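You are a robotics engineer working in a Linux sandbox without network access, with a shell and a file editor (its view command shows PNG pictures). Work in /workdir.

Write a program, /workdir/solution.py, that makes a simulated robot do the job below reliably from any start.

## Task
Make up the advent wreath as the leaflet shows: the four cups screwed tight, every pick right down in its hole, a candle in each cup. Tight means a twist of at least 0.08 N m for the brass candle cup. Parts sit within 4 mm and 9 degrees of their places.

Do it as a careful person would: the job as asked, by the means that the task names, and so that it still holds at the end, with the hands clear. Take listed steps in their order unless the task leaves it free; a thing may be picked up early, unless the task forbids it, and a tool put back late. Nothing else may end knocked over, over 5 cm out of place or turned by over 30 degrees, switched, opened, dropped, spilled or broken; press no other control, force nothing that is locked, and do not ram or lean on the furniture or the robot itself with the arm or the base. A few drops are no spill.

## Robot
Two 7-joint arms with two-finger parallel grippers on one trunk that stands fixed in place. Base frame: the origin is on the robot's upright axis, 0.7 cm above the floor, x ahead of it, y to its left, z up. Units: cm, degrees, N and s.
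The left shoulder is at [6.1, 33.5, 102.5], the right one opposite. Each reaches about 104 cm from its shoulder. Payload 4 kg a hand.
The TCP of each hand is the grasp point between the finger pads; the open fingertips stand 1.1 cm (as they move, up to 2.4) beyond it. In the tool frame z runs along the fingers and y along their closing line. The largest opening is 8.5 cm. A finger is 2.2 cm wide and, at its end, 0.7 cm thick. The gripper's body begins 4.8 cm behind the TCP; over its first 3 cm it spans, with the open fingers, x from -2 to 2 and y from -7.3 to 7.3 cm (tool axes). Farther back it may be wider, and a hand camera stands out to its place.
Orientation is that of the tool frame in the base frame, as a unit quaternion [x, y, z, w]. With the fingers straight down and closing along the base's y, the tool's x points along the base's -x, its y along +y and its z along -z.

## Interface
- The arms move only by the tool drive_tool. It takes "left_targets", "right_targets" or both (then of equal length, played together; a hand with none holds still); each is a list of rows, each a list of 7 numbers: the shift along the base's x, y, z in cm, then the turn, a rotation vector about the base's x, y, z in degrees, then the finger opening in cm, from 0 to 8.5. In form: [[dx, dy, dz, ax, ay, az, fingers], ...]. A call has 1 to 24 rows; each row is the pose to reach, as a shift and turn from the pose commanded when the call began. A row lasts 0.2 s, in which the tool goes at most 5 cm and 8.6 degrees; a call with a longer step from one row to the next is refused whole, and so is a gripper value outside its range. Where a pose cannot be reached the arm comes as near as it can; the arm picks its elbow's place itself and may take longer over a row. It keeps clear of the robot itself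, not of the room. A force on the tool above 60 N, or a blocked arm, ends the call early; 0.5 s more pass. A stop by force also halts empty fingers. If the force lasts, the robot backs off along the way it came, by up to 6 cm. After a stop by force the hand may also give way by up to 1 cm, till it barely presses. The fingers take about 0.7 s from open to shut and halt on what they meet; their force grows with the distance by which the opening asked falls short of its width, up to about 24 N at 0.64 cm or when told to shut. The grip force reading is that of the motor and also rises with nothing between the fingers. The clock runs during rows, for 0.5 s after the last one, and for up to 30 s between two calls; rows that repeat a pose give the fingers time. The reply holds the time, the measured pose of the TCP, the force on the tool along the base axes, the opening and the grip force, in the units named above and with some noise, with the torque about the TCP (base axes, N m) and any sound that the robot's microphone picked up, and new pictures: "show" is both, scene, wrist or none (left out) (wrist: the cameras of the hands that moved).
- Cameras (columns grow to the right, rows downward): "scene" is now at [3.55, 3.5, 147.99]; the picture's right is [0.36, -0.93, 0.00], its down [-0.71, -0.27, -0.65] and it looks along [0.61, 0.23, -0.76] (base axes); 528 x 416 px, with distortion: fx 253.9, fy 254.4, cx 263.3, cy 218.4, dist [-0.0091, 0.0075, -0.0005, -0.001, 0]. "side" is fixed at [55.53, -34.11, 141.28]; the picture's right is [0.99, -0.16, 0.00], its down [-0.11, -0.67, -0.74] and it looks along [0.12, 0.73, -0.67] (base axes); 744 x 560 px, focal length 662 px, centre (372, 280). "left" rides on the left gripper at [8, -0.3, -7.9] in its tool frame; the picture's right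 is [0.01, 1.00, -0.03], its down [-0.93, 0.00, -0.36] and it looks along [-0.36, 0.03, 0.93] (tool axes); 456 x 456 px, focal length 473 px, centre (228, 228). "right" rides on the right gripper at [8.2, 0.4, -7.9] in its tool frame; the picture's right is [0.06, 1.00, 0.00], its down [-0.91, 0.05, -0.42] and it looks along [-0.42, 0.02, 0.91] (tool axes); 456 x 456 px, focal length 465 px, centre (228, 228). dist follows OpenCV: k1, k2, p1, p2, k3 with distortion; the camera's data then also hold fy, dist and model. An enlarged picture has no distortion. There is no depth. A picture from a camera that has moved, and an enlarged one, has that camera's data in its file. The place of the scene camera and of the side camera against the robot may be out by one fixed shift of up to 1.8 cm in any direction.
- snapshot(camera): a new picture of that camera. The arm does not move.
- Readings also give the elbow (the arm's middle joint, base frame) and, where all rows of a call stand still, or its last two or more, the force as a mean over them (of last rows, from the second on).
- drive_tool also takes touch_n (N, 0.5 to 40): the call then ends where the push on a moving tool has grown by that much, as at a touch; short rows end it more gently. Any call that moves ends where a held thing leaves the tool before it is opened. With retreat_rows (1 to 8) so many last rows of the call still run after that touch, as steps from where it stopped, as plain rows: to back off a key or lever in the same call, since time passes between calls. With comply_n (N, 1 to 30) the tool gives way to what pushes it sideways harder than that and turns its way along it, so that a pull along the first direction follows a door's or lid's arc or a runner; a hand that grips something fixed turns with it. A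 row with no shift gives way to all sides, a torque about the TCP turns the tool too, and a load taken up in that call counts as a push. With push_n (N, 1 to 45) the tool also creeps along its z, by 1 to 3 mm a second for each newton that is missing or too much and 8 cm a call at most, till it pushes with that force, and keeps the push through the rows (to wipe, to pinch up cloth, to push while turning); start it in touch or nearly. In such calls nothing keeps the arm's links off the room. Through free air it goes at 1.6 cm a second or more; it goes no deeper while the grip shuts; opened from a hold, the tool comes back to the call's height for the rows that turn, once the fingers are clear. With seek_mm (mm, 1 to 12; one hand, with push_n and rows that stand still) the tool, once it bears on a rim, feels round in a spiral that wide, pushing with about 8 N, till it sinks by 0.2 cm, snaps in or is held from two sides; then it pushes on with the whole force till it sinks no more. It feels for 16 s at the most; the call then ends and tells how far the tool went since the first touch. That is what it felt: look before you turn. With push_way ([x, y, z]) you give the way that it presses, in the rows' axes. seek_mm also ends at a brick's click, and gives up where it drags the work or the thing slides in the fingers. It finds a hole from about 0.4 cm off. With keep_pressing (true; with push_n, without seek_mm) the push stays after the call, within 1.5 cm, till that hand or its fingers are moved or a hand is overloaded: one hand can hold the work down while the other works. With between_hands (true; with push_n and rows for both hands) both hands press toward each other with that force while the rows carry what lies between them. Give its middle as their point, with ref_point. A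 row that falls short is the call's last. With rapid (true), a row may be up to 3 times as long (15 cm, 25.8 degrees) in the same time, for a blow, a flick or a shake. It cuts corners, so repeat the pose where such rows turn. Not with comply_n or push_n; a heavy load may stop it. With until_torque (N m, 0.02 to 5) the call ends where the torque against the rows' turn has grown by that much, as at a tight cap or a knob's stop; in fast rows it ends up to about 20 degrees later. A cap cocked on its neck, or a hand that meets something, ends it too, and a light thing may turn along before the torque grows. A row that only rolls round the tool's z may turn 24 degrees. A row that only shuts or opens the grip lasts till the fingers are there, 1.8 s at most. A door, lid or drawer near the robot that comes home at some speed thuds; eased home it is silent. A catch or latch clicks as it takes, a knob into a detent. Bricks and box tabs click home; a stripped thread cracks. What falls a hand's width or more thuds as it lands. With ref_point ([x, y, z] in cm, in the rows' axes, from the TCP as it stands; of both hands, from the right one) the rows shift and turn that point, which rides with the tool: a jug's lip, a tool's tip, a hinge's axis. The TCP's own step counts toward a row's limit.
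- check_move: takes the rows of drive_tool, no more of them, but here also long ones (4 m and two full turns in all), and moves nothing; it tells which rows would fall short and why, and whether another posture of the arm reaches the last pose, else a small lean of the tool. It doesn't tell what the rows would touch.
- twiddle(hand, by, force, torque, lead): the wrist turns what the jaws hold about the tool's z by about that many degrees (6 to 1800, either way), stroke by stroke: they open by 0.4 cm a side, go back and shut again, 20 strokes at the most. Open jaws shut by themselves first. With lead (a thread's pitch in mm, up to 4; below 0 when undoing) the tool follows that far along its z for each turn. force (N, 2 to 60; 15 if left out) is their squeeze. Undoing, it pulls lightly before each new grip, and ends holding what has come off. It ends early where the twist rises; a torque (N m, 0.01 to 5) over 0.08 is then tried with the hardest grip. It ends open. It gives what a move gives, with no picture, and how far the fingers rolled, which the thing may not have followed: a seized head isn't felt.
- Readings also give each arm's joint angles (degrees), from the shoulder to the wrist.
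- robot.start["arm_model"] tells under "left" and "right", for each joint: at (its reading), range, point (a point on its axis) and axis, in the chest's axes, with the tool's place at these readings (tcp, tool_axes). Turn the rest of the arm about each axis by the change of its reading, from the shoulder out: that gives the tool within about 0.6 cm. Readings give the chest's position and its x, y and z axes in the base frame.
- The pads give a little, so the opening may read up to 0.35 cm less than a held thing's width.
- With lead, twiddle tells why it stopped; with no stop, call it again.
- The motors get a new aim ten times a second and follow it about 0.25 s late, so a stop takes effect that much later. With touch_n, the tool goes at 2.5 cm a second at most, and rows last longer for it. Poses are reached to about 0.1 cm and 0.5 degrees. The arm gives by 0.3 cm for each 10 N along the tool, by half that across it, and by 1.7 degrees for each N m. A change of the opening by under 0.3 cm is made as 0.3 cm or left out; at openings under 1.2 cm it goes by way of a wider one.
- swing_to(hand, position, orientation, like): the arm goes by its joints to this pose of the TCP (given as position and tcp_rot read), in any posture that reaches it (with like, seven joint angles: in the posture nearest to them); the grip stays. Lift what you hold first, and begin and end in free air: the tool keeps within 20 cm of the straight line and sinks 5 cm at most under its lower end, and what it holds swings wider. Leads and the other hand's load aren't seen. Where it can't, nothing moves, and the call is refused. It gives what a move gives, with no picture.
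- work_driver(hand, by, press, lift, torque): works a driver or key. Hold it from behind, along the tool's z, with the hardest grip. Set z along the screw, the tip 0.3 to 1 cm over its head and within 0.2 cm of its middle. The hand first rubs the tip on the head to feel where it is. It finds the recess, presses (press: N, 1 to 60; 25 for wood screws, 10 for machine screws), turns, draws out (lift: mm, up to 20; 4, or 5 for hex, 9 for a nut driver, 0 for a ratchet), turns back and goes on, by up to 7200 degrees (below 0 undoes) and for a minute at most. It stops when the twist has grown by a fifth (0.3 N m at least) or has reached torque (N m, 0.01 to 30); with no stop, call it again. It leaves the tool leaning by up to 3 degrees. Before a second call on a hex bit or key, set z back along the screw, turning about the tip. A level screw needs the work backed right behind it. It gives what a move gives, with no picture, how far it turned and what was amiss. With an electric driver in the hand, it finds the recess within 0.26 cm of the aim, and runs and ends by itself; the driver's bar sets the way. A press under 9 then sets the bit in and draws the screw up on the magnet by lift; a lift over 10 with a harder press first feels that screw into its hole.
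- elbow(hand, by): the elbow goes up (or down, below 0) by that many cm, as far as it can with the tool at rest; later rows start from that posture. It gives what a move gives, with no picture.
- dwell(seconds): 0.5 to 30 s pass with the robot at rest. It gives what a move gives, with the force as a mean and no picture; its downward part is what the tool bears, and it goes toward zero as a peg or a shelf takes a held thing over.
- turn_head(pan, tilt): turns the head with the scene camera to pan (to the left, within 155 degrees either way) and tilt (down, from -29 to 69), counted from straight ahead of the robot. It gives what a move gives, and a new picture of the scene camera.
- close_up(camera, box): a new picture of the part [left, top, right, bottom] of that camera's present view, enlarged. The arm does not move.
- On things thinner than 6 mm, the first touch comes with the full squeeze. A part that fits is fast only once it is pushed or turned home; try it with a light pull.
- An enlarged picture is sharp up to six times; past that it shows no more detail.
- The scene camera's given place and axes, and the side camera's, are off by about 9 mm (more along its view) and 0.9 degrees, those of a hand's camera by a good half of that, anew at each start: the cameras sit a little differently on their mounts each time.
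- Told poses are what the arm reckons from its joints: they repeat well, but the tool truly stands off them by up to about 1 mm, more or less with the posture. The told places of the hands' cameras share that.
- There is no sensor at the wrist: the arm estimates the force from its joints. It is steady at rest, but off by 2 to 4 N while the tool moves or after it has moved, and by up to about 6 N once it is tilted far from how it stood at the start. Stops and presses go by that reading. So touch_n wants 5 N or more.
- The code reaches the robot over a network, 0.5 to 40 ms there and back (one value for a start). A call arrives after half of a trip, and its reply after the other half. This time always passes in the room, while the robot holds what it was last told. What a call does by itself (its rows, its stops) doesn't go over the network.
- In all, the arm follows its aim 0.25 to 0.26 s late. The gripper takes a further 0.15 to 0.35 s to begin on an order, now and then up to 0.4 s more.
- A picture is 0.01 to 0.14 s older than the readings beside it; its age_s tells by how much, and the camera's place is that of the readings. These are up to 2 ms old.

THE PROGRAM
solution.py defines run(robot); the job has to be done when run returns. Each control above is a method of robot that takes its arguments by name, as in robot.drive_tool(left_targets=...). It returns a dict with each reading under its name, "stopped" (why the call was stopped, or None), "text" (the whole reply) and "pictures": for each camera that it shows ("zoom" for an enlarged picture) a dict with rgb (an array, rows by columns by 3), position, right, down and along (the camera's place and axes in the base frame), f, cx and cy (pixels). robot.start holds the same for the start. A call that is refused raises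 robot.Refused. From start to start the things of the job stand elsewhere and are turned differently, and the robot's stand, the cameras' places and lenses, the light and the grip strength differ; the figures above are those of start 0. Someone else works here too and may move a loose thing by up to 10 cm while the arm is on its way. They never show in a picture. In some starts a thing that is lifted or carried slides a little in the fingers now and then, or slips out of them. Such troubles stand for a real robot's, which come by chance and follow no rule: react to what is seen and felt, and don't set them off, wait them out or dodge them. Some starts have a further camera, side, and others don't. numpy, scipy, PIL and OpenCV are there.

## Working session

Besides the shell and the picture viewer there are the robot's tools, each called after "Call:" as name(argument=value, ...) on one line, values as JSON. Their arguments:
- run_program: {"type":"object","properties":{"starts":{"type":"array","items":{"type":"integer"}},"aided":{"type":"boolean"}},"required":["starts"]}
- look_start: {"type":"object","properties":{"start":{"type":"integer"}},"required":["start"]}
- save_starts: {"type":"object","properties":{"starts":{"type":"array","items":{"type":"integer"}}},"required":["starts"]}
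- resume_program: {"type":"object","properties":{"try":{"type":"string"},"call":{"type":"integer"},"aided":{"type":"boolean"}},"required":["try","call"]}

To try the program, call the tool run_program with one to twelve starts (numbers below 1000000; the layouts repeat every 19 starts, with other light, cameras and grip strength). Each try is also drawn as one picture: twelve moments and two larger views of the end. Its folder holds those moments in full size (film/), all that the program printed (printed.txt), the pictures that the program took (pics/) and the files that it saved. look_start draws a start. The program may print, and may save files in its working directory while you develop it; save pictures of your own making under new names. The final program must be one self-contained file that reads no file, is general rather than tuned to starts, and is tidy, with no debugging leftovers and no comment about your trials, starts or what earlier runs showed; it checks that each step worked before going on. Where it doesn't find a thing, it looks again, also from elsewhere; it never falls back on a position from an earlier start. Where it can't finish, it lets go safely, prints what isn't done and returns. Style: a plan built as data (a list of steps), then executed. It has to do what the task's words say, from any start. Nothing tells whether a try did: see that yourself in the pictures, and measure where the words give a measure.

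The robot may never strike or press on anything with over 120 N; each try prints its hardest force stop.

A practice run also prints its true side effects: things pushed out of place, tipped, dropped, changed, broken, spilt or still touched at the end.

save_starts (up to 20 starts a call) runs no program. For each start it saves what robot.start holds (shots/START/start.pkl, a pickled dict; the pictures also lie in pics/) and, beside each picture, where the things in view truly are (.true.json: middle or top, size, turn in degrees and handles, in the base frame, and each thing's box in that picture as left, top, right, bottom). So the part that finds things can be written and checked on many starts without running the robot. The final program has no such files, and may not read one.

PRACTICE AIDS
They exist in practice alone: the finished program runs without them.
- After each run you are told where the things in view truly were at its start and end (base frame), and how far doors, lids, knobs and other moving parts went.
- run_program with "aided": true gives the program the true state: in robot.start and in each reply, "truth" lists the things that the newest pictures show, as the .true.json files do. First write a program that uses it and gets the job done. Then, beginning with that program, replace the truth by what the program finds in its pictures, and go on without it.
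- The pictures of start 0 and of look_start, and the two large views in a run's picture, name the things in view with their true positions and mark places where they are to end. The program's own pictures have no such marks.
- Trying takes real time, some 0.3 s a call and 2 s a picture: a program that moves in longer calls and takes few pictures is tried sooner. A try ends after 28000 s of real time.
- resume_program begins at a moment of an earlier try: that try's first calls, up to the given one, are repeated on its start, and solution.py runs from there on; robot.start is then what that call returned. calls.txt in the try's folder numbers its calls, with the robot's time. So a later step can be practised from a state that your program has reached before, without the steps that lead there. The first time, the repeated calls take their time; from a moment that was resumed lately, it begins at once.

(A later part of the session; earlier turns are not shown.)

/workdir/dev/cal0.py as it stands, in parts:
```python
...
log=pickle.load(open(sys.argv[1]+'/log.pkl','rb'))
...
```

```bash
cd /workdir && cat dev/aided_job.py; cat runs/009_start12/printed.txt | grep -v '^\s*$' | cut -c1-260 | sed -n 1,200p
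```

```text
class Bench:
    def __init__(self):
        self.slice=None; self.loose=[]; self.fitted=[]; self.racks=[]; self.leaflet=None
    def clearance(self, points, ignore=None, floor=True):
        s=self.slice; z=points[...,2]; foot,back=self.leaflet
        lean=np.radians(LEAFLET_LEAN)
        d=[(foot-points)@back*np.cos(lean)+np.minimum(z-s.table_height,32)*np.sin(lean)-1.0]
        if floor:
            d+=[z-s.table_height+.4, cylinder_distance(norm((points-s.centre)[...,:2]),z,s.radius,0,s.centre[2]-.4)]
        best=np.min(d,axis=0)
        for part in self.loose+self.fitted:
            if part is not ignore:
                near=norm(points-part.middle)<12
                best[near]=np.minimum(best[near],part.distance(points[near]))
        return best

def grip_pose(part, az, tilt):
    axes=tool_axes(az,tilt); t=np.radians(tilt)
    if part.kind=='cup':
        inset=.7; point=part.at(FLANGE_HEIGHT)+UP*(.2+inset*np.cos(t)+1.1*np.sin(t))
    else:
        inset=1.3 if part.kind=='candle' else 1.0; point=part.middle
    return Pose(point-axes[:,2]*(fingertip_reach(part.width)-inset),axes)

NAMES={'cup':'brass candle cup','ball':'silver ball pick','cone':'frosted cone pick','boxwood':'boxwood pick','candle':'tall red candle'}
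class Job:
    def __init__(self, robot):
        self.robot=robot; self.readings=dict(robot.start)
        self.arms=[Arm(robot,n,self.readings) for n in ('left','right')]
        self.bench=Bench(); self.rng=np.random.default_rng(0)
    def true(self): return self.robot.truth
    def true_slice(self):
        t=self.true()[0]; s=t['size'][0]/22
        self.bench.slice=Slice(np.array(t['centre'][:2]+[t['centre'][2]+2.1*s]),t['yaw'],s)
    def true_part(self,i):
        t=self.true()[i]; kind=[k for k,v in NAMES.items() if v==t['name']][0]; s=self.bench.slice.scale
        p=Part(kind,s,np.array(t['centre'])-UP*SHAPES[kind].profile[-1][0]*s/2); p.i=i; p.tilt=t['tilt']; return p
    def other(self,arm): return self.arms[arm is self.arms[0]]
    def travel(self, arm, goal, ignore=None):
        pts=hand_points(max(arm.opening,arm.width))
        if arm.load: pts=np.vstack([pts,arm.load.skin()])
        here=arm.pose
        ends=[self.bench.clearance(p.apply(pts),ignore).min() for p in (here,goal)]
        for h in max(here.place[2],goal.place[2])+np.arange(0,25,1.5):
            a,b=[arm.leaned_into_reach(p.shifted((h-p.place[2])*UP),p.place+(h-p.place[2])*UP) for p in (here,goal)]
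            way=np.array([p.apply(pts) for p in [a]+arm.line(a,b,1.5)])
            if self.bench.clearance(way,ignore).min()>1.5: break
        arm.move(a,b,goal)
    def park(self,arm,first=False):
        if arm.parked: return
        az=arm.side*5.
        pose=Pose(arm.shoulder+36*heading(az)+UP*0,tool_axes(az,10))
        while self.bench.clearance(pose.apply(hand_points(8.5))).min()<4 and abs(az)<40:
            az-=arm.side*5; pose=Pose(arm.shoulder+36*heading(az),tool_axes(az,10))
        if not first: self.travel(arm,pose)
        q=arm.reading('joint angles'); 
        if first or abs(q-arm.posture(pose)).max()>40:
            print('  swing',arm.name,q); arm.swing_to(pose)
        arm.parked=True
    def above(self,arm,target,distance,az=None):
        az=arm.bearing(target) if az is None else az
        return arm.leaned_into_reach(arm.viewpoint(target,distance,tool_axes(az,24)),target)
    def plan(self,part,goal):
        best=(np.inf,)
        for arm in self.arms:
            for tilt in range(0,51,5):
                res=[]
                for thing,extra in ((part,1.6),(goal,.9)):
                    b=arm.bearing(thing.foot); offs=np.arange(-130,131,10.)
                    poses=[grip_pose(thing,b+o,tilt) for o in offs]
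                    ok=np.array([arm.reaches(p) and arm.reaches(p.shifted(4*UP)) for p in poses])
                    if not ok.any(): break
                    pts=hand_points(part.width+extra); pts=np.array([p.apply(pts) for p in poses])
                    c=self.bench.clearance(np.concatenate([pts,pts+2*UP],1),part).min(1)
                    cost=np.where(ok,100*np.maximum(0,.8-c)**2+(offs/60)**2*(1+tilt/15),np.inf)
                    if thing is goal and part.kind=='cup':
                        good=ok&(c>.5)&(abs(offs)<=(130 if tilt<=10 else 70)); m=len(offs)//2
                        if not good[m]: break
                        hi=m+np.argmin(np.r_[good[m:],False])-1; lo=m-np.argmin(np.r_[good[m::-1],False])+1
                        if hi-lo<4: break
                        res.append((600/(offs[hi]-offs[lo]),b+offs[hi],offs[hi]-offs[lo]))
                    else: res.append((cost.min(),b+offs[cost.argmin()],c[cost.argmin()]))
                else:
                    cost=res[0][0]+res[1][0]+(tilt/20)**2
                    if cost<best[0]: best=(cost,arm,tilt,res[0][1],res[1][1],res[0][2],res[1][2])
        return best
    def watch_pose(self,obs,arm,target):
        best=(np.inf,None); pts=hand_points(8.5); w=arm.pose
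        wp=np.vstack([w.apply(hand_points(4)[::4]),np.linspace(w.wrist,arm.reading('elbow'),6)])
        for da,tilt,roll,dist in product(range(-45,46,15),(45,55),(120,135,150),(26,31)):
            pose=obs.viewpoint(target,dist,tool_axes(obs.bearing(target)+da,tilt,obs.side*roll))
            if not obs.reaches(pose): continue
            P=pose.apply(pts[::2]); c=self.bench.clearance(P).min(); gap=norm(P[:,None]-wp).min()
            ray=(pose@obs.mount).axes[:,2]; elev=90-angle_between(ray,-UP)
            cost=max(0,4-c)**2+.2*max(0,12-gap)**2+((elev-18)/8)**2+((norm(pose.wrist-obs.shoulder)-45)/12)**2+(da/40)**2+(ray@heading(arm.bearing(target)))**2*2
            if cost<best[0]: best=(cost,pose,da,tilt,roll,dist,c,gap,elev,norm(pose.wrist-obs.shoulder))
        print('  watch',np.array([best[0],*best[2:]]))
        return best[1]
    def fit(self,i,goal_of):
        self.true_slice(); part=self.true_part(i)
        self.bench.loose=[self.true_part(j) for j in self.todo if j!=i]+[part]
        if part.tilt>10: print('  LYING',part.tilt); return
        cost,arm,tilt,az0,az1,c0,c1=self.plan(part,goal_of()); obs=self.other(arm)
        print(i,part.kind,part.foot,arm.name,'tilt',tilt,np.array([cost,az0,az1,c0,c1]),'t',self.readings['time_s'])
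        self.robot.mark(part=i,arm=arm.name,phase='approach')
        self.park(obs)
        for k in range(3):
            arm.opening=8.5
            self.travel(arm,self.above(arm,part.middle,19,arm.bearing(part.foot)+np.clip(wrap(az0-arm.bearing(part.foot)),-40,40))); self.robot.mark(phase='look'); arm.look()
            new=self.true_part(i)
            if norm(new.foot-part.foot)<.3: break
            print('  MOVED',part.foot,new.foot); return self.fit(i,goal_of)
        grip=grip_pose(part,az0,tilt); arm.opening=part.width+1.6
        self.robot.mark(phase='descend')
        self.travel(arm,grip.shifted(4.5*UP),part)
        if arm.feel(grip,8,.5): raise Setback('touched')
        arm.fingers(0); arm.load=part.moved(arm.pose.inverse()); arm.load.foot[1]=0; arm.check_load(); self.bench.loose.remove(part)
        self.robot.mark(phase='gripped',load=arm.load); arm.look(); print('  width',arm.width/part.scale)
        self.robot.mark(phase='carry')
        arm.move(arm.pose.shifted(3.5*UP),step=.7)
        self.true_slice(); goal=goal_of(); s=goal.scale
        depth={'cup':STUD_HEIGHT,'candle':CUP_DEPTH}.get(part.kind,HOLE_DEPTH)*s
        def over(az,h):
            ax=tool_axes(az,tilt); return Pose(goal.foot+UP*(depth+h)-ax@arm.load.foot,ax)
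        b=arm.bearing(goal.foot)
        self.travel(arm,over(az1-np.sign(wrap(az1-b)+.1)*50,4.5))
        target=arm.held.foot+UP*.5
        self.travel(obs,self.watch_pose(obs,arm,target-2*UP))
        self.robot.mark(phase='gauge'); obs.look_closely(target,5)
        arm.move(over(az1,4.5)); obs.look_closely(target,5); arm.look()
        self.robot.mark(phase='insert')
        self.true_slice(); goal=goal_of()
        err=self.true_part(i).foot-arm.held.foot; print('  in-hand err',err,self.true()[i]['tilt'])
        a=self.rng.uniform(0,360); miss=heading(a)*self.rng.choice([0,.1,.2,.3])
        arm.move(over(az1,.7).shifted(miss-err)); 
        arm.feel(arm.pose.shifted(goal.foot+miss-err-arm.held.foot-.1*UP),6,.15)
        def state(): return self.true_part(i).foot-goal.foot,self.true()[i]['tilt'],arm.reading('ft_force'),self.readings['time_s']
        print('  miss',norm(miss).round(2),'felt',*state())
        if (arm.held.foot+err-goal.foot)[2]>depth-.3:
            arm.press_down(8,seek_mm=5); print('  seek',*state(),self.readings['stopped'],np.array(self.true()[0]['centre'][:2])-self.bench.slice.centre[:2])
        arm.press_down(10); print('  pressed',*state())
        if part.kind=='cup':
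            self.robot.mark(phase='screw'); arm.load=None
            total=0; pivot=goal.foot-err; start=arm.pose.shifted(.05*UP); stops=0
            while total<1500 and stops<2:
                here=arm.pose; n=int(np.ceil(c1/8))
                r=arm.follow([here.turned(-UP*c1*k/n,pivot).shifted(-UP*THREAD_PITCH*c1*k/n/360) for k in range(1,n+1)],until_torque=.2)
                done=arm.lean_and_twist(here)[1]-arm.lean_and_twist(arm.pose)[1]; total+=done
                print('   stroke',round(done),round(total),(r['stopped'] or '')[:70],self.true()[i]['centre'],self.true()[i]['yaw'],self.true()[0]['centre'][:2],self.true()[0]['yaw'],arm.reading('ft_force'),arm.reading('wrist_torque'),arm.width)
                stops=stops+1 if r['stopped'] else 0
                arm.fingers(part.width+1.1)
                if stops<2:
                    back=start.shifted(-UP*THREAD_PITCH*total/360); n=int(np.ceil(done/8))+1
                    arm.follow([back.turned(-UP*done*k/n,pivot) for k in range(n-1,-1,-1)]); arm.fingers(0)
        else:
            arm.load=None; arm.fingers(part.width+.9)
        self.robot.mark(phase='leave')
        arm.move(arm.pose.shifted(5*UP)); arm.opening=8.5
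        self.bench.fitted.append(goal); self.true_slice()
        self.travel(arm,self.above(arm,self.bench.slice.centre,30)); self.robot.mark(phase='check'); arm.look()
        goal=goal_of(); print('  end',*state())
    def main(self):
        self.true_slice(); b=self.bench; self.todo=list(range(1,16))
        b.loose=[self.true_part(i) for i in self.todo]
        mean=lambda k:np.mean([p.foot for p in b.loose if p.kind==k],0)
        back=unit(np.cross(mean('candle')-mean('boxwood'),UP)); back[2]=0
        b.leaflet=((mean('candle')+mean('boxwood'))/2+back*19,back)
        for arm in self.arms: self.park(arm,True)
        self.robot.mark(phase='scene'); v=View.of(self.robot.snapshot(camera='scene')['pictures']['scene'])
        for r in (15,36): self.robot.close_up(camera='scene',box=v.box_round(b.slice.centre,r))
        self.robot.close_up(camera='scene',box=v.box_round(b.slice.centre+back*23+UP*8,19))
        for arm in self.arms:
            C=b.slice.centre; az=arm.bearing(C)
            for da,tilt,roll,dist,off in [(0,24,0,34,0),(0,24,70,30,3),(0,24,-70,30,3),(0,50,0,26,0),(40,30,0,23,0),(-40,30,0,23,0)]:
                T=C+off*heading(az+roll)
                self.travel(arm,arm.leaned_into_reach(arm.viewpoint(T,dist,tool_axes(az+da,tilt,roll)),T)); self.robot.mark(phase='cal',arm=arm.name); arm.look()
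            for k in (['cup','cone','candle'] if arm.side>0 else ['cup','boxwood']):
                self.travel(arm,self.above(arm,mean(k),40)); self.robot.mark(phase='survey',arm=arm.name); arm.look()
            self.park(arm)
        s=b.slice.scale; idx=lambda k:[p.i for p in [self.true_part(i) for i in range(1,16)] if p.kind==k]
        order=np.argsort(-b.slice.studs[:,0])
        steps=[(i,lambda k=k:Part('cup',s,b.slice.studs[k])) for i,k in zip(idx('cup'),order)]
        steps+=[(i,lambda k=k,kind=kind:Part(kind,s,b.slice.holes[k]-UP*HOLE_DEPTH*s)) for kind,ks in (('cone',(1,3)),('ball',(0,2)),('boxwood',(4,5,6,7))) for i,k in zip(idx(kind),ks)]
        steps+=[(i,lambda k=k:Part('candle',s,b.slice.studs[k]+UP*(CUP_HEIGHT-CUP_DEPTH)*s)) for i,k in zip(idx('candle'),order[:3])]
        for i,g in steps:
            try: self.fit(i,g)
            except (Setback,self.robot.Refused) as e:
                print('  SETBACK',e,self.readings['stopped'],self.true()[i],[a.reading('joint angles') for a in self.arms])
                for arm in self.arms:
                    if arm.parked: continue
                    try:
                        arm.load=None; arm.fingers(arm.width+1); arm.move(arm.leaned_into_reach(arm.pose.shifted(8*UP),arm.pose.place+8*UP)); self.park(arm,True)
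                    except (Setback,self.robot.Refused) as e: print('  again',e)
            self.todo.remove(i)
        for arm in self.arms: self.park(arm)
def run(robot):
    Job(robot).main()
  swing left [ -8.9  29.  -41.8  81.4  19.4  77.  146.3]
  swing right [-19.   26.8 -48.6  86.   20.3  76.4 148.7]
13 cup [53.1   6.2  73.47] right tilt 25 [  6.56  40.03  81.34   2.01 120.  ] t 77.1
  width 2.7361344537815127
  watch [  2.28  15.    55.   150.    31.    13.74  10.6   15.3   41.77]
  in-hand err [ 0.09 -0.01 -0.05] 0
  miss 0.2 felt [-0.08 -0.04  0.8 ] 0 [-0.7 -0.8 -0.1] 105.4
  seek [-0.38 -0.84  0.4 ] 0 [-8.5 -8.6  9.2] 122.7 None [ 0.  -0.5]
  pressed [-0.38 -0.84  0.4 ] 0 [-8.4 -8.4  9.1] 124.8
   stroke 121 121  [76.5, -6.0, 81.0] -41.0 [70.1, -0.8] -84.0 [ -2.7 -15.4   8.1] [ 0.25 -0.44  0.09] 2.88
   stroke 18 139 stopped in row 3 (right hand): the torque grew by the amount asked; th [78.5, -3.8, 80.9] -54.0 [71.3, 0.1] -73.0 [-0.8 -1.3  0.5] [ 0.07 -0.01 -0.09] 0.0
   stroke 120 259  [78.5, -3.8, 81.0] 16.0 [71.3, 0.1] -73.0 [-2.8 -1.5  1.6] [ 0.2  -0.16 -0.07] 0.0
   stroke 25 284 stopped in row 4 (right hand): the torque grew by the amount asked; th [79.4, -3.4, 81.0] -27.0 [71.9, -0.1] -69.0 [0.1 0.2 1.2] [-0.04 -0.1   0.07] 0.0
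   stroke 120 404  [79.4, -3.4, 81.0] -27.0 [71.9, -0.1] -69.0 [-0.8 -0.5  0.7] [ 0.22 -0.09 -0.05] 0.0
   stroke 120 524  [79.4, -3.4, 80.9] -42.0 [71.9, -0.1] -69.0 [-0.9 -0.9 -0.8] [ 0.33 -0.47 -0.04] 0.0
   stroke 120 644  [79.4, -3.4, 80.9] -55.0 [71.9, -0.1] -69.0 [ 0.9 -1.6  2.2] [0.47 0.   0.07] 0.0
   stroke 121 765  [79.5, -3.4, 80.9] -70.0 [71.9, -0.1] -69.0 [-0.4 -0.6  0.1] [ 0.06 -0.08 -0.1 ] 0.0
   stroke 120 885  [79.5, -3.4, 80.9] -98.0 [72.0, -0.1] -69.0 [-0.3 -1.1  0.2] [ 0.34 -0.16 -0.07] 0.0
   stroke 120 1006  [79.5, -3.4, 80.9] -108.0 [72.0, -0.1] -69.0 [-0.6 -3.5  0.6] [ 0.59 -0.37  0.09] 0.0
   stroke 120 1125  [79.5, -3.4, 80.9] -133.0 [72.0, -0.1] -69.0 [ 0.1 -1.1  0.5] [ 0.33 -0.05 -0.12] 0.0
   stroke 76 1202 stopped in row 10 (right hand): the torque grew by the amount asked; t [79.5, -3.4, 80.9] -141.0 [72.0, -0.1] -69.0 [-1.1 -0.6  0.4] [ 0.29 -0.16 -0.04] 0.0
   stroke 120 1322  [79.5, -3.4, 80.9] -141.0 [72.0, -0.1] -69.0 [-0.6 -1.1 -0.2] [ 0.01 -0.35 -0.06] 0.0
   stroke 13 1335 stopped in row 3 (right hand): the torque grew by the amount asked; th [79.5, -3.4, 80.9] -169.0 [72.0, -0.1] -69.0 [-0.8 -2.1  1.1] [ 0.18 -0.21  0.02] 0.0
   stroke 120 1455  [79.5, -3.4, 80.9] -169.0 [72.0, -0.1] -69.0 [-0.1 -1.3  0.8] [ 0.2  -0.36  0.  ] 0.0
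   stroke 121 1576  [79.5, -3.3, 80.9] -179.0 [72.0, -0.1] -68.0 [ 0.6 -0.3  0.7] [ 0.07 -0.08  0.15] 0.0
  end [-0.07  0.01  0.3 ] 0 [-0.3 -0.1  2.6] 279.4
14 cup [51.6  -1.9  73.47] left tilt 20 [  6.   -37.79  39.39   2.02 120.  ] t 279.4
  width 2.773109243697479
  watch [  1.59  15.    55.   120.    31.     8.63  11.29  17.67  38.24]
  in-hand err [ 0.02 -0.03  0.01] 0
  miss 0.1 felt [-0.01  0.03  0.4 ] 0 [-2.3 -1.1  5.2] 313.3
  pressed [-0.01  0.03  0.4 ] 0 [-5.4  0.9  9.8] 315.4
   stroke 120 120  [75.2, 7.5, 81.0] 27.0 [72.0, -0.1] -68.0 [ 1.2 -1.8  8.3] [ 0.26  0.22 -0.21] 2.88
   stroke 120 240  [75.2, 7.5, 80.9] -45.0 [72.0, 0.0] -68.0 [-0.9 -2.3  7.6] [ 0.05 -0.01 -0.02] 2.88
   stroke 120 360  [75.2, 7.5, 80.9] -161.0 [72.0, 0.0] -68.0 [ 5.4 -2.3  3.6] [ 0.03  0.37 -0.22] 2.96
   stroke 45 405 stopped in row 7 (left hand): the torque grew by the amount asked; the [75.2, 7.5, 80.9] 154.0 [72.0, 0.0] -68.0 [-0.5 -0.3  0.4] [ 0.11 -0.15 -0.11] 3.0
   stroke 56 461 stopped in row 8 (left hand): the torque grew by the amount asked; the [75.2, 7.5, 80.9] 92.0 [72.0, 0.0] -68.0 [-0.8  0.8  1.5] [ 0.   -0.1  -0.27] 2.88
  end [-0.01 -0.07  0.3 ] 0 [ 1.1 -1.8  0.4] 362.2
15 cup [54.8  -7.3  73.47] right tilt 0 [  2.31  28.16 152.39   2.03 260.  ] t 362.2
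  width 2.7361344537815127
  watch [  2.27   0.    55.   135.    31.    16.53  11.37  18.37  32.5 ]
  in-hand err [ 0.07 -0.06  0.08] 1
  miss 0.0 felt [ 0.01 -0.03  0.4 ] 0 [-0.8 -2.1  0.6] 397.3
  pressed [ 0.01 -0.03  0.4 ] 0 [-6.1 -3.9  9.2] 399.4
   stroke 260 260  [68.8, -7.6, 80.9] 145.0 [72.0, 0.0] -68.0 [-6.4 -5.3  9.1] [ 0.1   0.16 -0.07] 2.88
   stroke 260 520  [68.8, -7.6, 80.9] 47.0 [72.0, 0.0] -68.0 [ 0.5 -4.7  3.4] [ 0.22 -0.11  0.01] 3.0
   stroke 260 781  [68.8, -7.6, 80.8] 145.0 [72.0, 0.0] -68.0 [-0.7 -7.2  2. ] [0.55 0.19 0.06] 2.88
   stroke 260 1041  [68.8, -7.6, 80.7] -108.0 [72.0, 0.0] -68.0 [-1.3 -6.1  1.8] [ 0.02 -0.2   0.05] 2.88
   stroke 260 1301  [68.8, -7.6, 80.7] 7.0 [72.0, 0.0] -68.0 [-0.1 -8.   0. ] [0.52 0.02 0.01] 2.96
   stroke 84 1385 stopped in row 12 (right hand): the torque grew by the amount asked; t [68.8, -7.6, 80.6] -74.0 [72.0, 0.0] -68.0 [ 1.5 -1.7  1.7] [ 0.18 -0.2  -0.03] 2.88
   stroke 14 1399 stopped in row 4 (right hand): the torque grew by the amount asked; th [68.8, -7.6, 80.6] -74.0 [72.0, 0.0] -68.0 [-0.9 -1.8  1.6] [ 0.28 -0.41 -0.07] 2.92
  end [ 0.01 -0.03 -0.  ] 0 [-1.1 -1.1  1.3] 508.9
7 cone [62.  17.  74.1] right tilt 15 [ 0.56 41.96 26.65  1.62  1.04] t 508.9
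  width 2.9487394957983195
  watch [  1.92 -15.    55.   120.    31.     7.78  11.82  22.41  35.45]
  in-hand err [-0.1   0.03  0.06] 0
  miss 0.3 felt [ 0.26 -0.17  2.25] 0 [ 0.8 -0.8  0.3] 545.2
  seek [0.16 0.13 2.05] 6 [ 0.  -2.2 -0.8] 559.3 stopped in row 8 (right hand): it sank and bears again, or is held from two sides; the commanded pose is now the measured one [0. 0.]
  pressed [0.16 0.13 1.35] 6 [-5.8 -5.2 10.6] 561.5
  end [-0.04 -0.07  0.05] 1 [ 0.6 -0.1  0.3] 566.2
11 cone [77.1 16.6 74.1] left tilt 5 [  0.06 -13.38 -28.93   1.45   1.02] t 566.2
  swing right [ 83.4   1.6  93.7 111.8  -3.1  58.2   6.8]
  width 3.1798319327731095
  watch [  1.56  45.    45.   150.    31.     8.6   11.12  19.2   48.99]
  in-hand err [ 0.01 -0.07 -0.02] 1
  miss 0.3 felt [-0.26 -0.13  2.25] 0 [-0.5  0.   1.6] 606.5
  seek [-0.06  0.47  2.25] 3 [-3.2 -0.3  9.8] 623.6 None [0. 0.]
  pressed [-0.06  0.47  2.25] 3 [-2.6 -0.4  9.9] 625.7
  end [ 3.14 -4.33  0.55] 90 [ 1.  -2.2  0.7] 631.0
5 ball [54.4  17.3  74.12] left tilt 20 [ 23.8  -18.51 -68.56   1.7    0.33] t 631.0
  width 3.1798319327731095
  watch [  1.63  45.    45.   150.    31.     8.97  11.78  19.2   51.72]
  in-hand err [-0.02 -0.08  0.07] 0
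  miss 0.2 felt [-0.07  0.04  0.07] 1 [3.1 2.  5.3] 666.6
  pressed [-0.07 -0.06  0.07] 0 [0.9 3.3 9.8] 668.7
  end [-0.07 -0.06  0.07] 0 [ 1.  -1.3  1. ] 674.9
9 ball [69.6  16.8  74.12] left tilt 5 [ 12.36 -14.72 -65.12   1.23   0.46] t 674.9
  width 3.1798319327731095
  watch [  1.54   0.    45.   150.    31.    12.59  11.98  19.2   36.61]
  in-hand err [-0.02 -0.06 -0.07] 1
  miss 0.1 felt [ 0.17 -0.04  2.17] 0 [-1.3  0.   3.2] 707.6
  seek [-0.03 -0.04  0.07] 2 [ 0.4 -0.6  1.5] 713.0 stopped in row 8 (left hand): it sank and bears again, or is held from two sides; the commanded pose is now the measured one [0. 0.]
  pressed [-0.03 -0.14  0.07] 2 [-3.2  0.5  9.5] 715.1
  end [ 0.07 -0.04  0.07] 0 [-0.4 -0.5 -0.6] 720.7
6 boxwood [ 55.8  -22.9   74.18] right tilt 10 [ 2.87 11.99 59.77  4.37  0.66] t 720.7
  width 4.409243697478991
  watch [  1.57   0.    55.   135.    31.    13.27  11.87  18.37  38.17]
  in-hand err [ 0.05 -0.    0.11] 3
  miss 0.3 felt [ 0.37 -0.    2.43] 2 [0.1 0.  0.6] 754.8
  seek [0.87 0.1  2.43] 3 [ 0.4 -4.7  7.6] 771.9 None [0. 0.]
  pressed [0.97 0.1  2.43] 3 [ 1.  -4.8 10.4] 774.0
  end [0.97 0.1  2.33] 1 [-0.2  0.1  0.9] 779.4
8 boxwood [ 63.8  -20.2   74.18] left tilt 20 [  1.   -42.87 -21.98   2.03   1.08] t 779.4
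  width 4.363025210084033
  watch [  1.29   0.    45.   150.    31.     8.21  11.5   19.2   45.38]
  in-hand err [-0.04 -0.02  0.  ] 0
  miss 0.2 felt [ 0.2  -0.23  2.33] 0 [ 0.7 -0.3  2.2] 813.2
  seek [ 0.   -0.03  0.63] 2 [-0.5 -0.7  0.7] 819.7 stopped in row 8 (left hand): it sank and bears again, or is held from two sides; the commanded pose is now the measured one [0. 0.]
  pressed [ 0.   -0.13  0.33] 2 [-4.4  1.3  9. ] 821.8
  end [-0.1  -0.13  0.13] 0 [ 0.7 -1.   1.3] 826.7
10 boxwood [ 71.7  -17.4   74.18] right tilt 15 [ 1.06 13.74 63.8   1.06  0.91] t 826.7
  swing left [ 72.6   1.2  82.  111.5  -2.4  58.3   5.6]
  width 4.326050420168067
  watch [  2.58 -30.    55.   150.    31.     8.15   9.65  15.3   35.31]
  in-hand err [0.05 0.09 0.  ] 0
  miss 0.0 felt [ 0.03 -0.1   0.13] 0 [-1.9 -0.9  3.9] 867.1
  pressed [ 0.13 -0.1   0.13] 0 [-3.1 -2.2 10. ] 869.2
  end [ 0.03 -0.1   0.13] 0 [-1.1 -1.  -0.8] 874.8
12 boxwood [ 79.7  -14.6   74.18] right tilt 15 [  1.45 -25.64  27.54   1.24   0.91] t 874.8
  width 4.409243697478991
  watch [  1.3  -30.    55.   150.    31.     6.88  12.21  15.3   36.08]
  in-hand err [ 0.09 -0.05 -0.02] 2
  miss 0.0 felt [-0.    0.03  0.13] 2 [-0.7 -1.3  4.2] 910.7
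  pressed [0.1  0.13 0.13] 2 [-2.2 -1.3 10.5] 912.8
  end [0.1  0.03 0.13] 0 [-2.3 -1.4  0.3] 917.4
1 candle [58.9  24.5  74.15] right tilt 20 [ 1.   47.55 22.34  3.59  4.42] t 917.4
  width 2.135294117647059
  SETBACK the right hand fell short (out of reach) None {'name': 'tall red candle', 'centre': [79.7, -3.3, 92.7], 'size': [2.4, 2.3, 11.9], 'yaw': -166.0, 'tilt': 5, 'foot_top_z': [86.7, 98.7]} [array([  0.5,   1.6,   6.7, 110.1,  -0.3,  58.2,   0.8]), array([
  swing right [ 40.3  59.2  55.5  28.  -33.4  75.3 -46.8]
2 candle [66.5  24.9  74.15] left tilt 15 [  0.56  -8.11 -20.54   4.88   4.15] t 947.1
  width 2.1722689075630255
  watch [  1.17   0.    45.   150.    31.    13.68  12.39  19.2   43.47]
  in-hand err [0.   0.03 0.01] 1
  miss 0.3 felt [-0.31 -0.17  2.38] 1 [ 0.1 -0.8  2. ] 975.0
  seek [-0.01 -0.27  0.28] 3 [-1.1 -0.5  1.3] 987.2 stopped in row 8 (left hand): it sank and bears again, or is held from two sides; the commanded pose is now the measured one [0. 0.]
  pressed [-0.01 -0.27  0.28] 2 [-4.3  0.9 10.4] 989.4
  end [ 0.09 -0.07  0.28] 0 [-0.7 -1.3  1.3] 993.9
3 candle [74.   25.2  74.15] left tilt 15 [  0.56  -6.98 -33.17   5.     4.16] t 993.9
  width 2.1722689075630255
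  watch [  1.35  45.    45.   150.    31.    19.06  13.96  19.2   47.85]
  in-hand err [ 0.03 -0.05 -0.04] 1
  miss 0.1 felt [-0.09  0.17  2.18] 1 [ 0.6 -1.   2.1] 1028.9
  seek [0.11 0.17 0.08] 3 [-0.9 -0.3  0.8] 1039.0 stopped in row 8 (left hand): it sank and bears again, or is held from two sides; the commanded pose is now the measured one [0. 0.]
  pressed [0.21 0.17 0.08] 3 [-3.3  1.   9.8] 1041.1
  end [-0.09 -0.03 -0.02] 0 [-1.9 -0.6 -0.1] 1045.7
real 742.4562475681305 cpu 7.518416064
```

```bash
cd /workdir && ls runs/009_start12/pics | grep png | tr '\n' ' '; cat mont.py; cat dev/lib0.py dev/cal0.py; python3 -c "
import pickle
L=pickle.load(open('runs/009_start12/log.pkl','rb'))
for i,l in enumerate(L):
    if l['reply'].get('pictures'): print(i,l['name'],l['mark'].get('phase'),l['mark'].get('part'),l['mark'].get('arm'),list(l['reply']['pictures']),end=' | ')
"
```

```text
000_left.png 000_right.png 000_scene.png 000_side.png 005_scene.png 006_zoom.png 007_zoom.png 008_zoom.png 010_left.png 013_left.png 015_left.png 018_left.png 020_left.png 023_left.png 025_left.png 027_left.png 030_left.png 034_right.png 036_right.png 039_right.png 041_right.png 044_right.png 046_right.png 049_right.png 051_right.png 055_right.png 060_right.png 066_zoom.png 068_zoom.png 069_right.png 156_right.png 160_left.png 165_left.png 170_zoom.png 172_zoom.png 173_left.png 200_left.png 205_right.png 209_right.png 215_zoom.png 217_zoom.png 218_right.png 264_right.png 269_right.png 273_right.png 278_zoom.png 281_zoom.png 282_right.png 290_right.png 296_left.png 300_left.png 305_zoom.png 307_zoom.png 308_left.png 317_left.png 322_left.png 326_left.png 331_zoom.png 333_zoom.png 334_left.png 342_left.png 346_left.png 350_left.png 355_zoom.png 357_zoom.png 358_left.png 367_left.png 371_right.png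 375_right.png 380_zoom.png 383_zoom.png 384_right.png 392_right.png 395_left.png 400_left.png 405_zoom.png 407_zoom.png 408_left.png 416_left.png 422_right.png 426_right.png 431_zoom.png 433_zoom.png 434_right.png 441_right.png 446_right.png 450_right.png 455_zoom.png 457_zoom.png 458_right.png 465_right.png 469_right.png 474_right.png 481_left.png 485_left.png 490_zoom.png 492_zoom.png 493_left.png 502_left.png 506_left.png 510_left.png 515_zoom.png 517_zoom.png 518_left.png 527_left.png import sys
from PIL import Image, ImageDraw
out=sys.argv[1]; cols=int(sys.argv[2]); fs=sys.argv[3:]
ims=[Image.open(f).convert('RGB') for f in fs]
w=max(i.width for i in ims);h=max(i.height for i in ims)
rows=(len(ims)+cols-1)//cols
m=Image.new('RGB',(w*cols,h*rows))
for k,i in enumerate(ims):
    ImageDraw.Draw(i).text((3,3),'/'.join(fs[k].split('/')[-3::2]),fill=(255,255,0))
    m.paste(i,(w*(k%cols),h*(k//cols)))
if m.width>2000: m=m.resize((2000,m.height*2000//m.width),Image.LANCZOS)
m.save(out)
import numpy as np, pickle, time
from scipy.spatial.transform import Rotation as Rot
np.set_printoptions(precision=2,suppress=True,linewidth=200)
SH={'left':np.array([6.1,33.5,102.5]),'right':np.array([6.1,-33.5,102.5])}
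def orient(az,tilt=0.,roll=0.):
    "camera side (tool x) toward azimuth az; fingers lean outward toward az by tilt"
    return (Rot.from_euler('z',az,degrees=True)*Rot.from_euler('y',-tilt,degrees=True)*Rot.from_euler('x',180,degrees=True)*Rot.from_euler('z',roll,degrees=True))
def azim(h,p): d=np.array(p)[:2]-SH[h][:2]; return np.degrees(np.arctan2(d[1],d[0]))
class Rig:
    def __init__(s,robot):
        s.r=robot; s.st=dict(robot.start); s.grip={h:min(8.5,s.st[h+'_width']) if s.st[h+'_grip_force']<3 else 0 for h in SH}; s.log=[]; s.truth=robot.start.get('truth')
    def note(s,r,tag=''):
        s.st.update(r)
        if r.get('truth'): s.truth=r['truth']
        if r.get('pictures'): s.log.append((tag,dict(s.st)))
        return r
    def save(s): pickle.dump(s.log,open('log.pkl','wb'))
    def pos(s,h): return np.array(s.st[h+'_position'])
    def rot(s,h): return Rot.from_quat(s.st[h+'_tcp_rot'])
    def brief(s,h,tag=''):
        t=s.st; print(tag,'t',t['time_s'],t[h+'_position'],'F',t[h+'_ft_force'],'T',t[h+'_wrist_torque'],'w',t[h+'_width'],t[h+'_grip_force'],'q',t[h+'_joint angles'],t.get('stopped'))
    def drive(s,h,rows,tag='',**k):
        return s.note(s.r.drive_tool(**{h+'_targets':[[float(x) for x in r] for r in rows]},**k),tag)
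    def move(s,h,p=None,R=None,grip=None,step=4.,turn=8.,tag='',hold=0,**k):
        if grip is not None: s.grip[h]=grip
        while True:
            d=np.zeros(3) if p is None else np.array(p)-s.pos(h)
            w=np.zeros(3) if R is None else (R*s.rot(h).inv()).as_rotvec(degrees=True)
            n=int(max(1,np.ceil(np.linalg.norm(d)/step),np.ceil(np.linalg.norm(w)/turn)))
            rows=[[*(d*i/n),*(w*i/n),s.grip[h]] for i in range(1,n+1)]
            rows+=rows[-1:]*hold
            if len(rows)<=24: return s.drive(h,rows,tag,**k)
            r=s.drive(h,rows[:20])
            if r['stopped']: return r
    def rel(s,h,d,**k): return s.move(h,s.pos(h)+d,**k)
    def fingers(s,h,w,**k): s.grip[h]=w; return s.drive(h,[[0]*6+[w]],**k)
    def swing(s,h,p,R,like=None):
        k={} if like is None else {'like':like}
        return s.note(s.r.swing_to(hand=h,position=[float(x) for x in p],orientation=[float(x) for x in R.as_quat()],**k))
    def snap(s,c,tag=''): return s.note(s.r.snapshot(camera=c),tag)
    def zoom(s,c,box,tag=''): return s.note(s.r.close_up(camera=c,box=[int(x) for x in box]),tag)
def proj(p,X):
    d=np.array(X)-p['position']; z=d@p['along']
    return np.stack([p['cx']+p['f']*(d@p['right'])/z,p['cy']+p['f']*(d@p['down'])/z],-1)
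def things(tr,n):
    if isinstance(tr,dict): tr=tr['things']
    return [t for t in tr if n in t['name']]
def U(az): return np.array([np.cos(np.radians(az)),np.sin(np.radians(az)),0])
Z=np.array([0,0,1.])
def campose(g,h):
    s0=g.s0; p=s0['pictures'][h]; R0=Rot.from_quat(s0[h+'_tcp_rot']); D=g.rot(h)*R0.inv()
    return dict(p,position=g.pos(h)+D.apply(p['position']-s0[h+'_position']),**{k:D.apply(p[k]) for k in ['right','down','along']})
def zoomat(g,c,X,half,tag=''):
    p=campose(g,c) if c in SH else g.s0['pictures'][c]
    uv=proj(p,X); r=half*p['f']/((X-p['position'])@p['along']); H,W=p['rgb'].shape[:2]
    a=W/H
    return g.zoom(c,[max(0,uv[0]-r*a),max(0,uv[1]-r),min(W,uv[0]+r*a),min(H,uv[1]+r)],tag)
def extra(r): return {k:v for k,v in r.items() if not k.startswith(('left_','right_','chest','head','truth','pictures','text','time_s'))}
def tr(g,n,near=None):
    ts=things(g.truth,n)
    if not ts: return None
    t=ts[0] if near is None else min(ts,key=lambda t:np.linalg.norm(np.array(t['centre'])-near))
    return (t['centre'],t['yaw'],t['tilt'],t['foot_top_z'])
def b2(g,h,tag,r=None,*more):
    t=g.st; e={k:v for k,v in extra(r or {}).items() if 'allow' not in k and not k.startswith('stopped')}
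    print(tag,t['time_s'],t[h+'_position'],'F',t[h+'_ft_force'],'T',t[h+'_wrist_torque'],'w',t[h+'_width'],(t.get('stopped') or '')[:90],e or '',*more)
def run(robot):
    g=Rig(robot); g.s0=dict(robot.start)
    if len(robot.start['pictures'])<3:
        r=robot.dwell(seconds=.5); robot.start=r; g=Rig(robot); g.s0=dict(r,pictures={c:robot.snapshot(camera=c)['pictures'][c] for c in ['left','right','side','scene']})
    try: main(g,robot)
    finally: g.save(); print('\n'*1500)
from lib0 import *
import cv2,sys
from scipy.optimize import least_squares
log=pickle.load(open(sys.argv[1]+'/log.pkl','rb'))
def dots(p):
    g=p['rgb'].astype(np.float32).sum(2)
    bg=cv2.medianBlur((g/3).astype(np.uint8),31).astype(np.float32)*3
    rel=g/np.maximum(bg,1)
    n,lab,st,ce=cv2.connectedComponentsWithStats(((rel<0.55)&(bg>200)).astype(np.uint8))
    out=[]
    for i in range(1,n):
        if 10<st[i,4]<300:
            m=cv2.dilate((lab==i).astype(np.uint8),np.ones((5,5)))>0
            w=np.clip((0.8-rel[m])/0.5,0,1); ys,xs=np.nonzero(m)
            out.append([(w*xs).sum()/w.sum()+.5,(w*ys).sum()/w.sum()+.5,w.sum()])
    return np.array(out)
def pattern(x):
    a=x[3]+np.arange(4)*np.pi/2
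    return np.array([[x[0]+r*np.cos(t),x[1]+r*np.sin(t),x[2]] for r in x[4:6] for t in a])
def fix(p,c):
    M=np.array([p['right'],p['down'],p['along']]).T
    M2=M@Rot.from_rotvec(c[3:6],degrees=True).as_matrix()
    return dict(p,position=p['position']+M@c[:3],right=M2[:,0],down=M2[:,1],along=M2[:,2],f=p['f']*(1+c[6]))
for h in ['left','right']:
  for tag,wf in [('cal2',1e-5),('cal2',.05),('cal',1e-5)]:
    V=[s['pictures'][h] for t,s in log if t==tag and h in s['pictures']]
    x0=np.array([66.1,21.5,77.9,np.radians(-65),2.9,7.8]+[0]*7)
    D=[dots(p) for p in V]
    x=x0
    for it in range(2):
        obs=[]
        for p,d in zip(V,D):
            uv=proj(fix(p,x[6:]),pattern(x)); dd=np.linalg.norm(uv[:,None]-d[None,:,:2],axis=2)
            ok=dd.min(1)<(25 if it==0 else 4); obs.append((ok,d[dd.argmin(1),:2]))
        def res(x): return np.concatenate([(proj(fix(p,x[6:]),pattern(x))-o)[ok].ravel() for p,(ok,o) in zip(V,obs)]+[x[6:12]/0.5*.5,[x[12]/wf]])
        r=least_squares(res,x); x=r.x
    print(h,tag,x[:3],np.degrees(x[3]).round(2),x[4:6].round(3),x[6:12],x[12].round(4),'rms',r.fun.std().round(3))
    print('   sd',np.sqrt(np.diag(np.linalg.inv(r.jac.T@r.jac)))*r.fun.std()*3)
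    if wf<.01: print('   ',[ (proj(fix(p,x[6:]),pattern(x))-o)[ok].mean(0).round(1).tolist() for p,(ok,o) in zip(V,obs)],[ float((proj(fix(p,x[6:]),pattern(x))-o)[ok].std(0).mean().round(2)) for p,(ok,o) in zip(V,obs)])
  p=V[0];d=D[0]; print('hole dia',np.sqrt(d[:,2]*4/np.pi)/p['f']*28.5)
0 start None None None ['scene', 'right', 'left', 'side'] | 3 snapshot scene None None ['scene'] | 4 close_up scene None None ['zoom'] | 5 close_up scene None None ['zoom'] | 6 close_up scene None None ['zoom'] | 8 snapshot cal None left ['left'] | 10 snapshot cal None left ['left'] | 12 snapshot cal None left ['left'] | 14 snapshot cal None left ['left'] | 16 snapshot cal None left ['left'] | 18 snapshot cal None left ['left'] | 20 snapshot survey None left ['left'] | 22 snapshot survey None left ['left'] | 24 snapshot survey None left ['left'] | 27 snapshot cal None right ['right'] | 29 snapshot cal None right ['right'] | 31 snapshot cal None right ['right'] | 33 snapshot cal None right ['right'] | 35 snapshot cal None right ['right'] | 37 snapshot cal None right ['right'] | 39 snapshot survey None right ['right'] | 41 snapshot survey None right ['right'] | 44 snapshot look 13 right ['right'] | 48 snapshot gripped 13 right ['right'] | 53 close_up gauge 13 right ['zoom'] | 55 close_up gauge 13 right ['zoom'] | 56 snapshot gauge 13 right ['right'] | 127 snapshot check 13 right ['right'] | 131 snapshot look 14 left ['left'] | 135 snapshot gripped 14 left ['left'] | 140 close_up gauge 14 left ['zoom'] | 142 close_up gauge 14 left ['zoom'] | 143 snapshot gauge 14 left ['left'] | 167 snapshot check 14 left ['left'] | 171 snapshot look 15 right ['right'] | 175 snapshot gripped 15 right ['right'] | 180 close_up gauge 15 right ['zoom'] | 182 close_up gauge 15 right ['zoom'] | 183 snapshot gauge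 15 right ['right'] | 225 snapshot check 15 right ['right'] | 229 snapshot look 7 right ['right'] | 233 snapshot gripped 7 right ['right'] | 238 close_up gauge 7 right ['zoom'] | 240 close_up gauge 7 right ['zoom'] | 241 snapshot gauge 7 right ['right'] | 249 snapshot check 7 right ['right'] | 254 snapshot look 11 left ['left'] | 258 snapshot gripped 11 left ['left'] | 263 close_up gauge 11 left ['zoom'] | 265 close_up gauge 11 left ['zoom'] | 266 snapshot gauge 11 left ['left'] | 274 snapshot check 11 left ['left'] | 278 snapshot look 5 left ['left'] | 282 snapshot gripped 5 left ['left'] | 287 close_up gauge 5 left ['zoom'] | 289 close_up gauge 5 left ['zoom'] | 290 snapshot gauge 5 left ['left'] | 297 snapshot check 5 left ['left'] | 301 snapshot look 9 left ['left'] | 305 snapshot gripped 9 left ['left'] | 310 close_up gauge 9 left ['zoom'] | 312 close_up gauge 9 left ['zoom'] | 313 snapshot gauge 9 left ['left'] | 321 snapshot check 9 left ['left'] | 325 snapshot look 6 right ['right'] | 329 snapshot gripped 6 right ['right'] | 334 close_up gauge 6 right ['zoom'] | 336 close_up gauge 6 right ['zoom'] | 337 snapshot gauge 6 right ['right'] | 345 snapshot check 6 right ['right'] | 348 snapshot look 8 left ['left'] | 352 snapshot gripped 8 left ['left'] | 357 close_up gauge 8 left ['zoom'] | 359 close_up gauge 8 left ['zoom'] | 360 snapshot gauge 8 left ['left'] | 368 snapshot check 8 left ['left'] | 373 snapshot look 10 right ['right'] | 377 snapshot gripped 10 right ['right'] | 382 close_up gauge 10 right ['zoom'] | 384 close_up gauge 10 right ['zoom'] | 385 snapshot gauge 10 right ['right'] | 392 snapshot check 10 right ['right'] | 396 snapshot look 12 right ['right'] | 400 snapshot gripped 12 right ['right'] | 405 close_up gauge 12 right ['zoom'] | 407 close_up gauge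 12 right ['zoom'] | 408 snapshot gauge 12 right ['right'] | 415 snapshot check 12 right ['right'] | 419 snapshot look 1 right ['right'] | 423 snapshot gripped 1 right ['right'] | 430 snapshot look 2 left ['left'] | 434 snapshot gripped 2 left ['left'] | 439 close_up gauge 2 left ['zoom'] | 441 close_up gauge 2 left ['zoom'] | 442 snapshot gauge 2 left ['left'] | 450 snapshot check 2 left ['left'] | 454 snapshot look 3 left ['left'] | 458 snapshot gripped 3 left ['left'] | 463 close_up gauge 3 left ['zoom'] | 465 close_up gauge 3 left ['zoom'] | 466 snapshot gauge 3 left ['left'] | 474 snapshot check 3 left ['left'] | 
```

View /workdir/start0/pics/000_side.png

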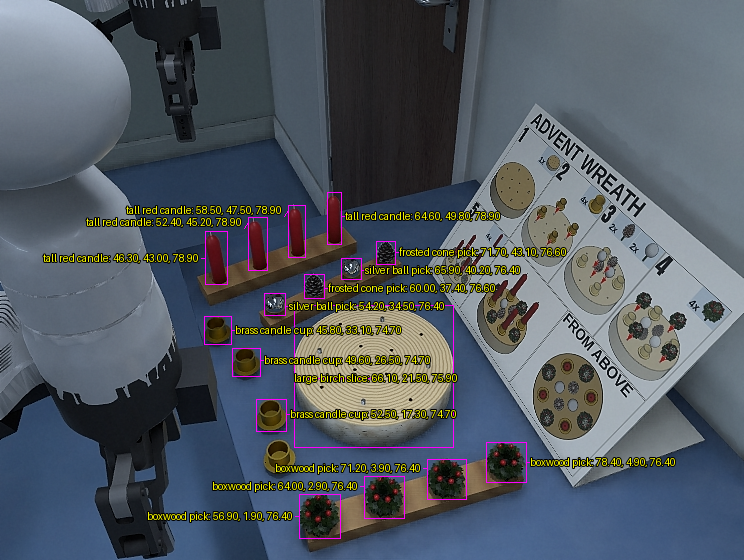

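```bash
cd /workdir && P=runs/009_start12/pics; python3 mont.py v/a.png 4 $P/005_scene.png $P/006_zoom.png $P/007_zoom.png $P/008_zoom.png $P/010_left.png $P/018_left.png $P/025_left.png $P/027_left.png $P/030_left.png $P/034_right.png $P/049_right.png $P/051_right.png; python3 mont.py v/b.png 4 $P/055_right.png $P/060_right.png $P/066_zoom.png $P/069_right.png $P/269_right.png $P/273_right.png $P/281_zoom.png $P/282_right.png $P/322_left.png $P/326_left.png $P/333_zoom.png $P/334_left.png $P/422_right.png $P/426_right.png $P/433_zoom.png $P/434_right.png
```

```text
(no output)
```

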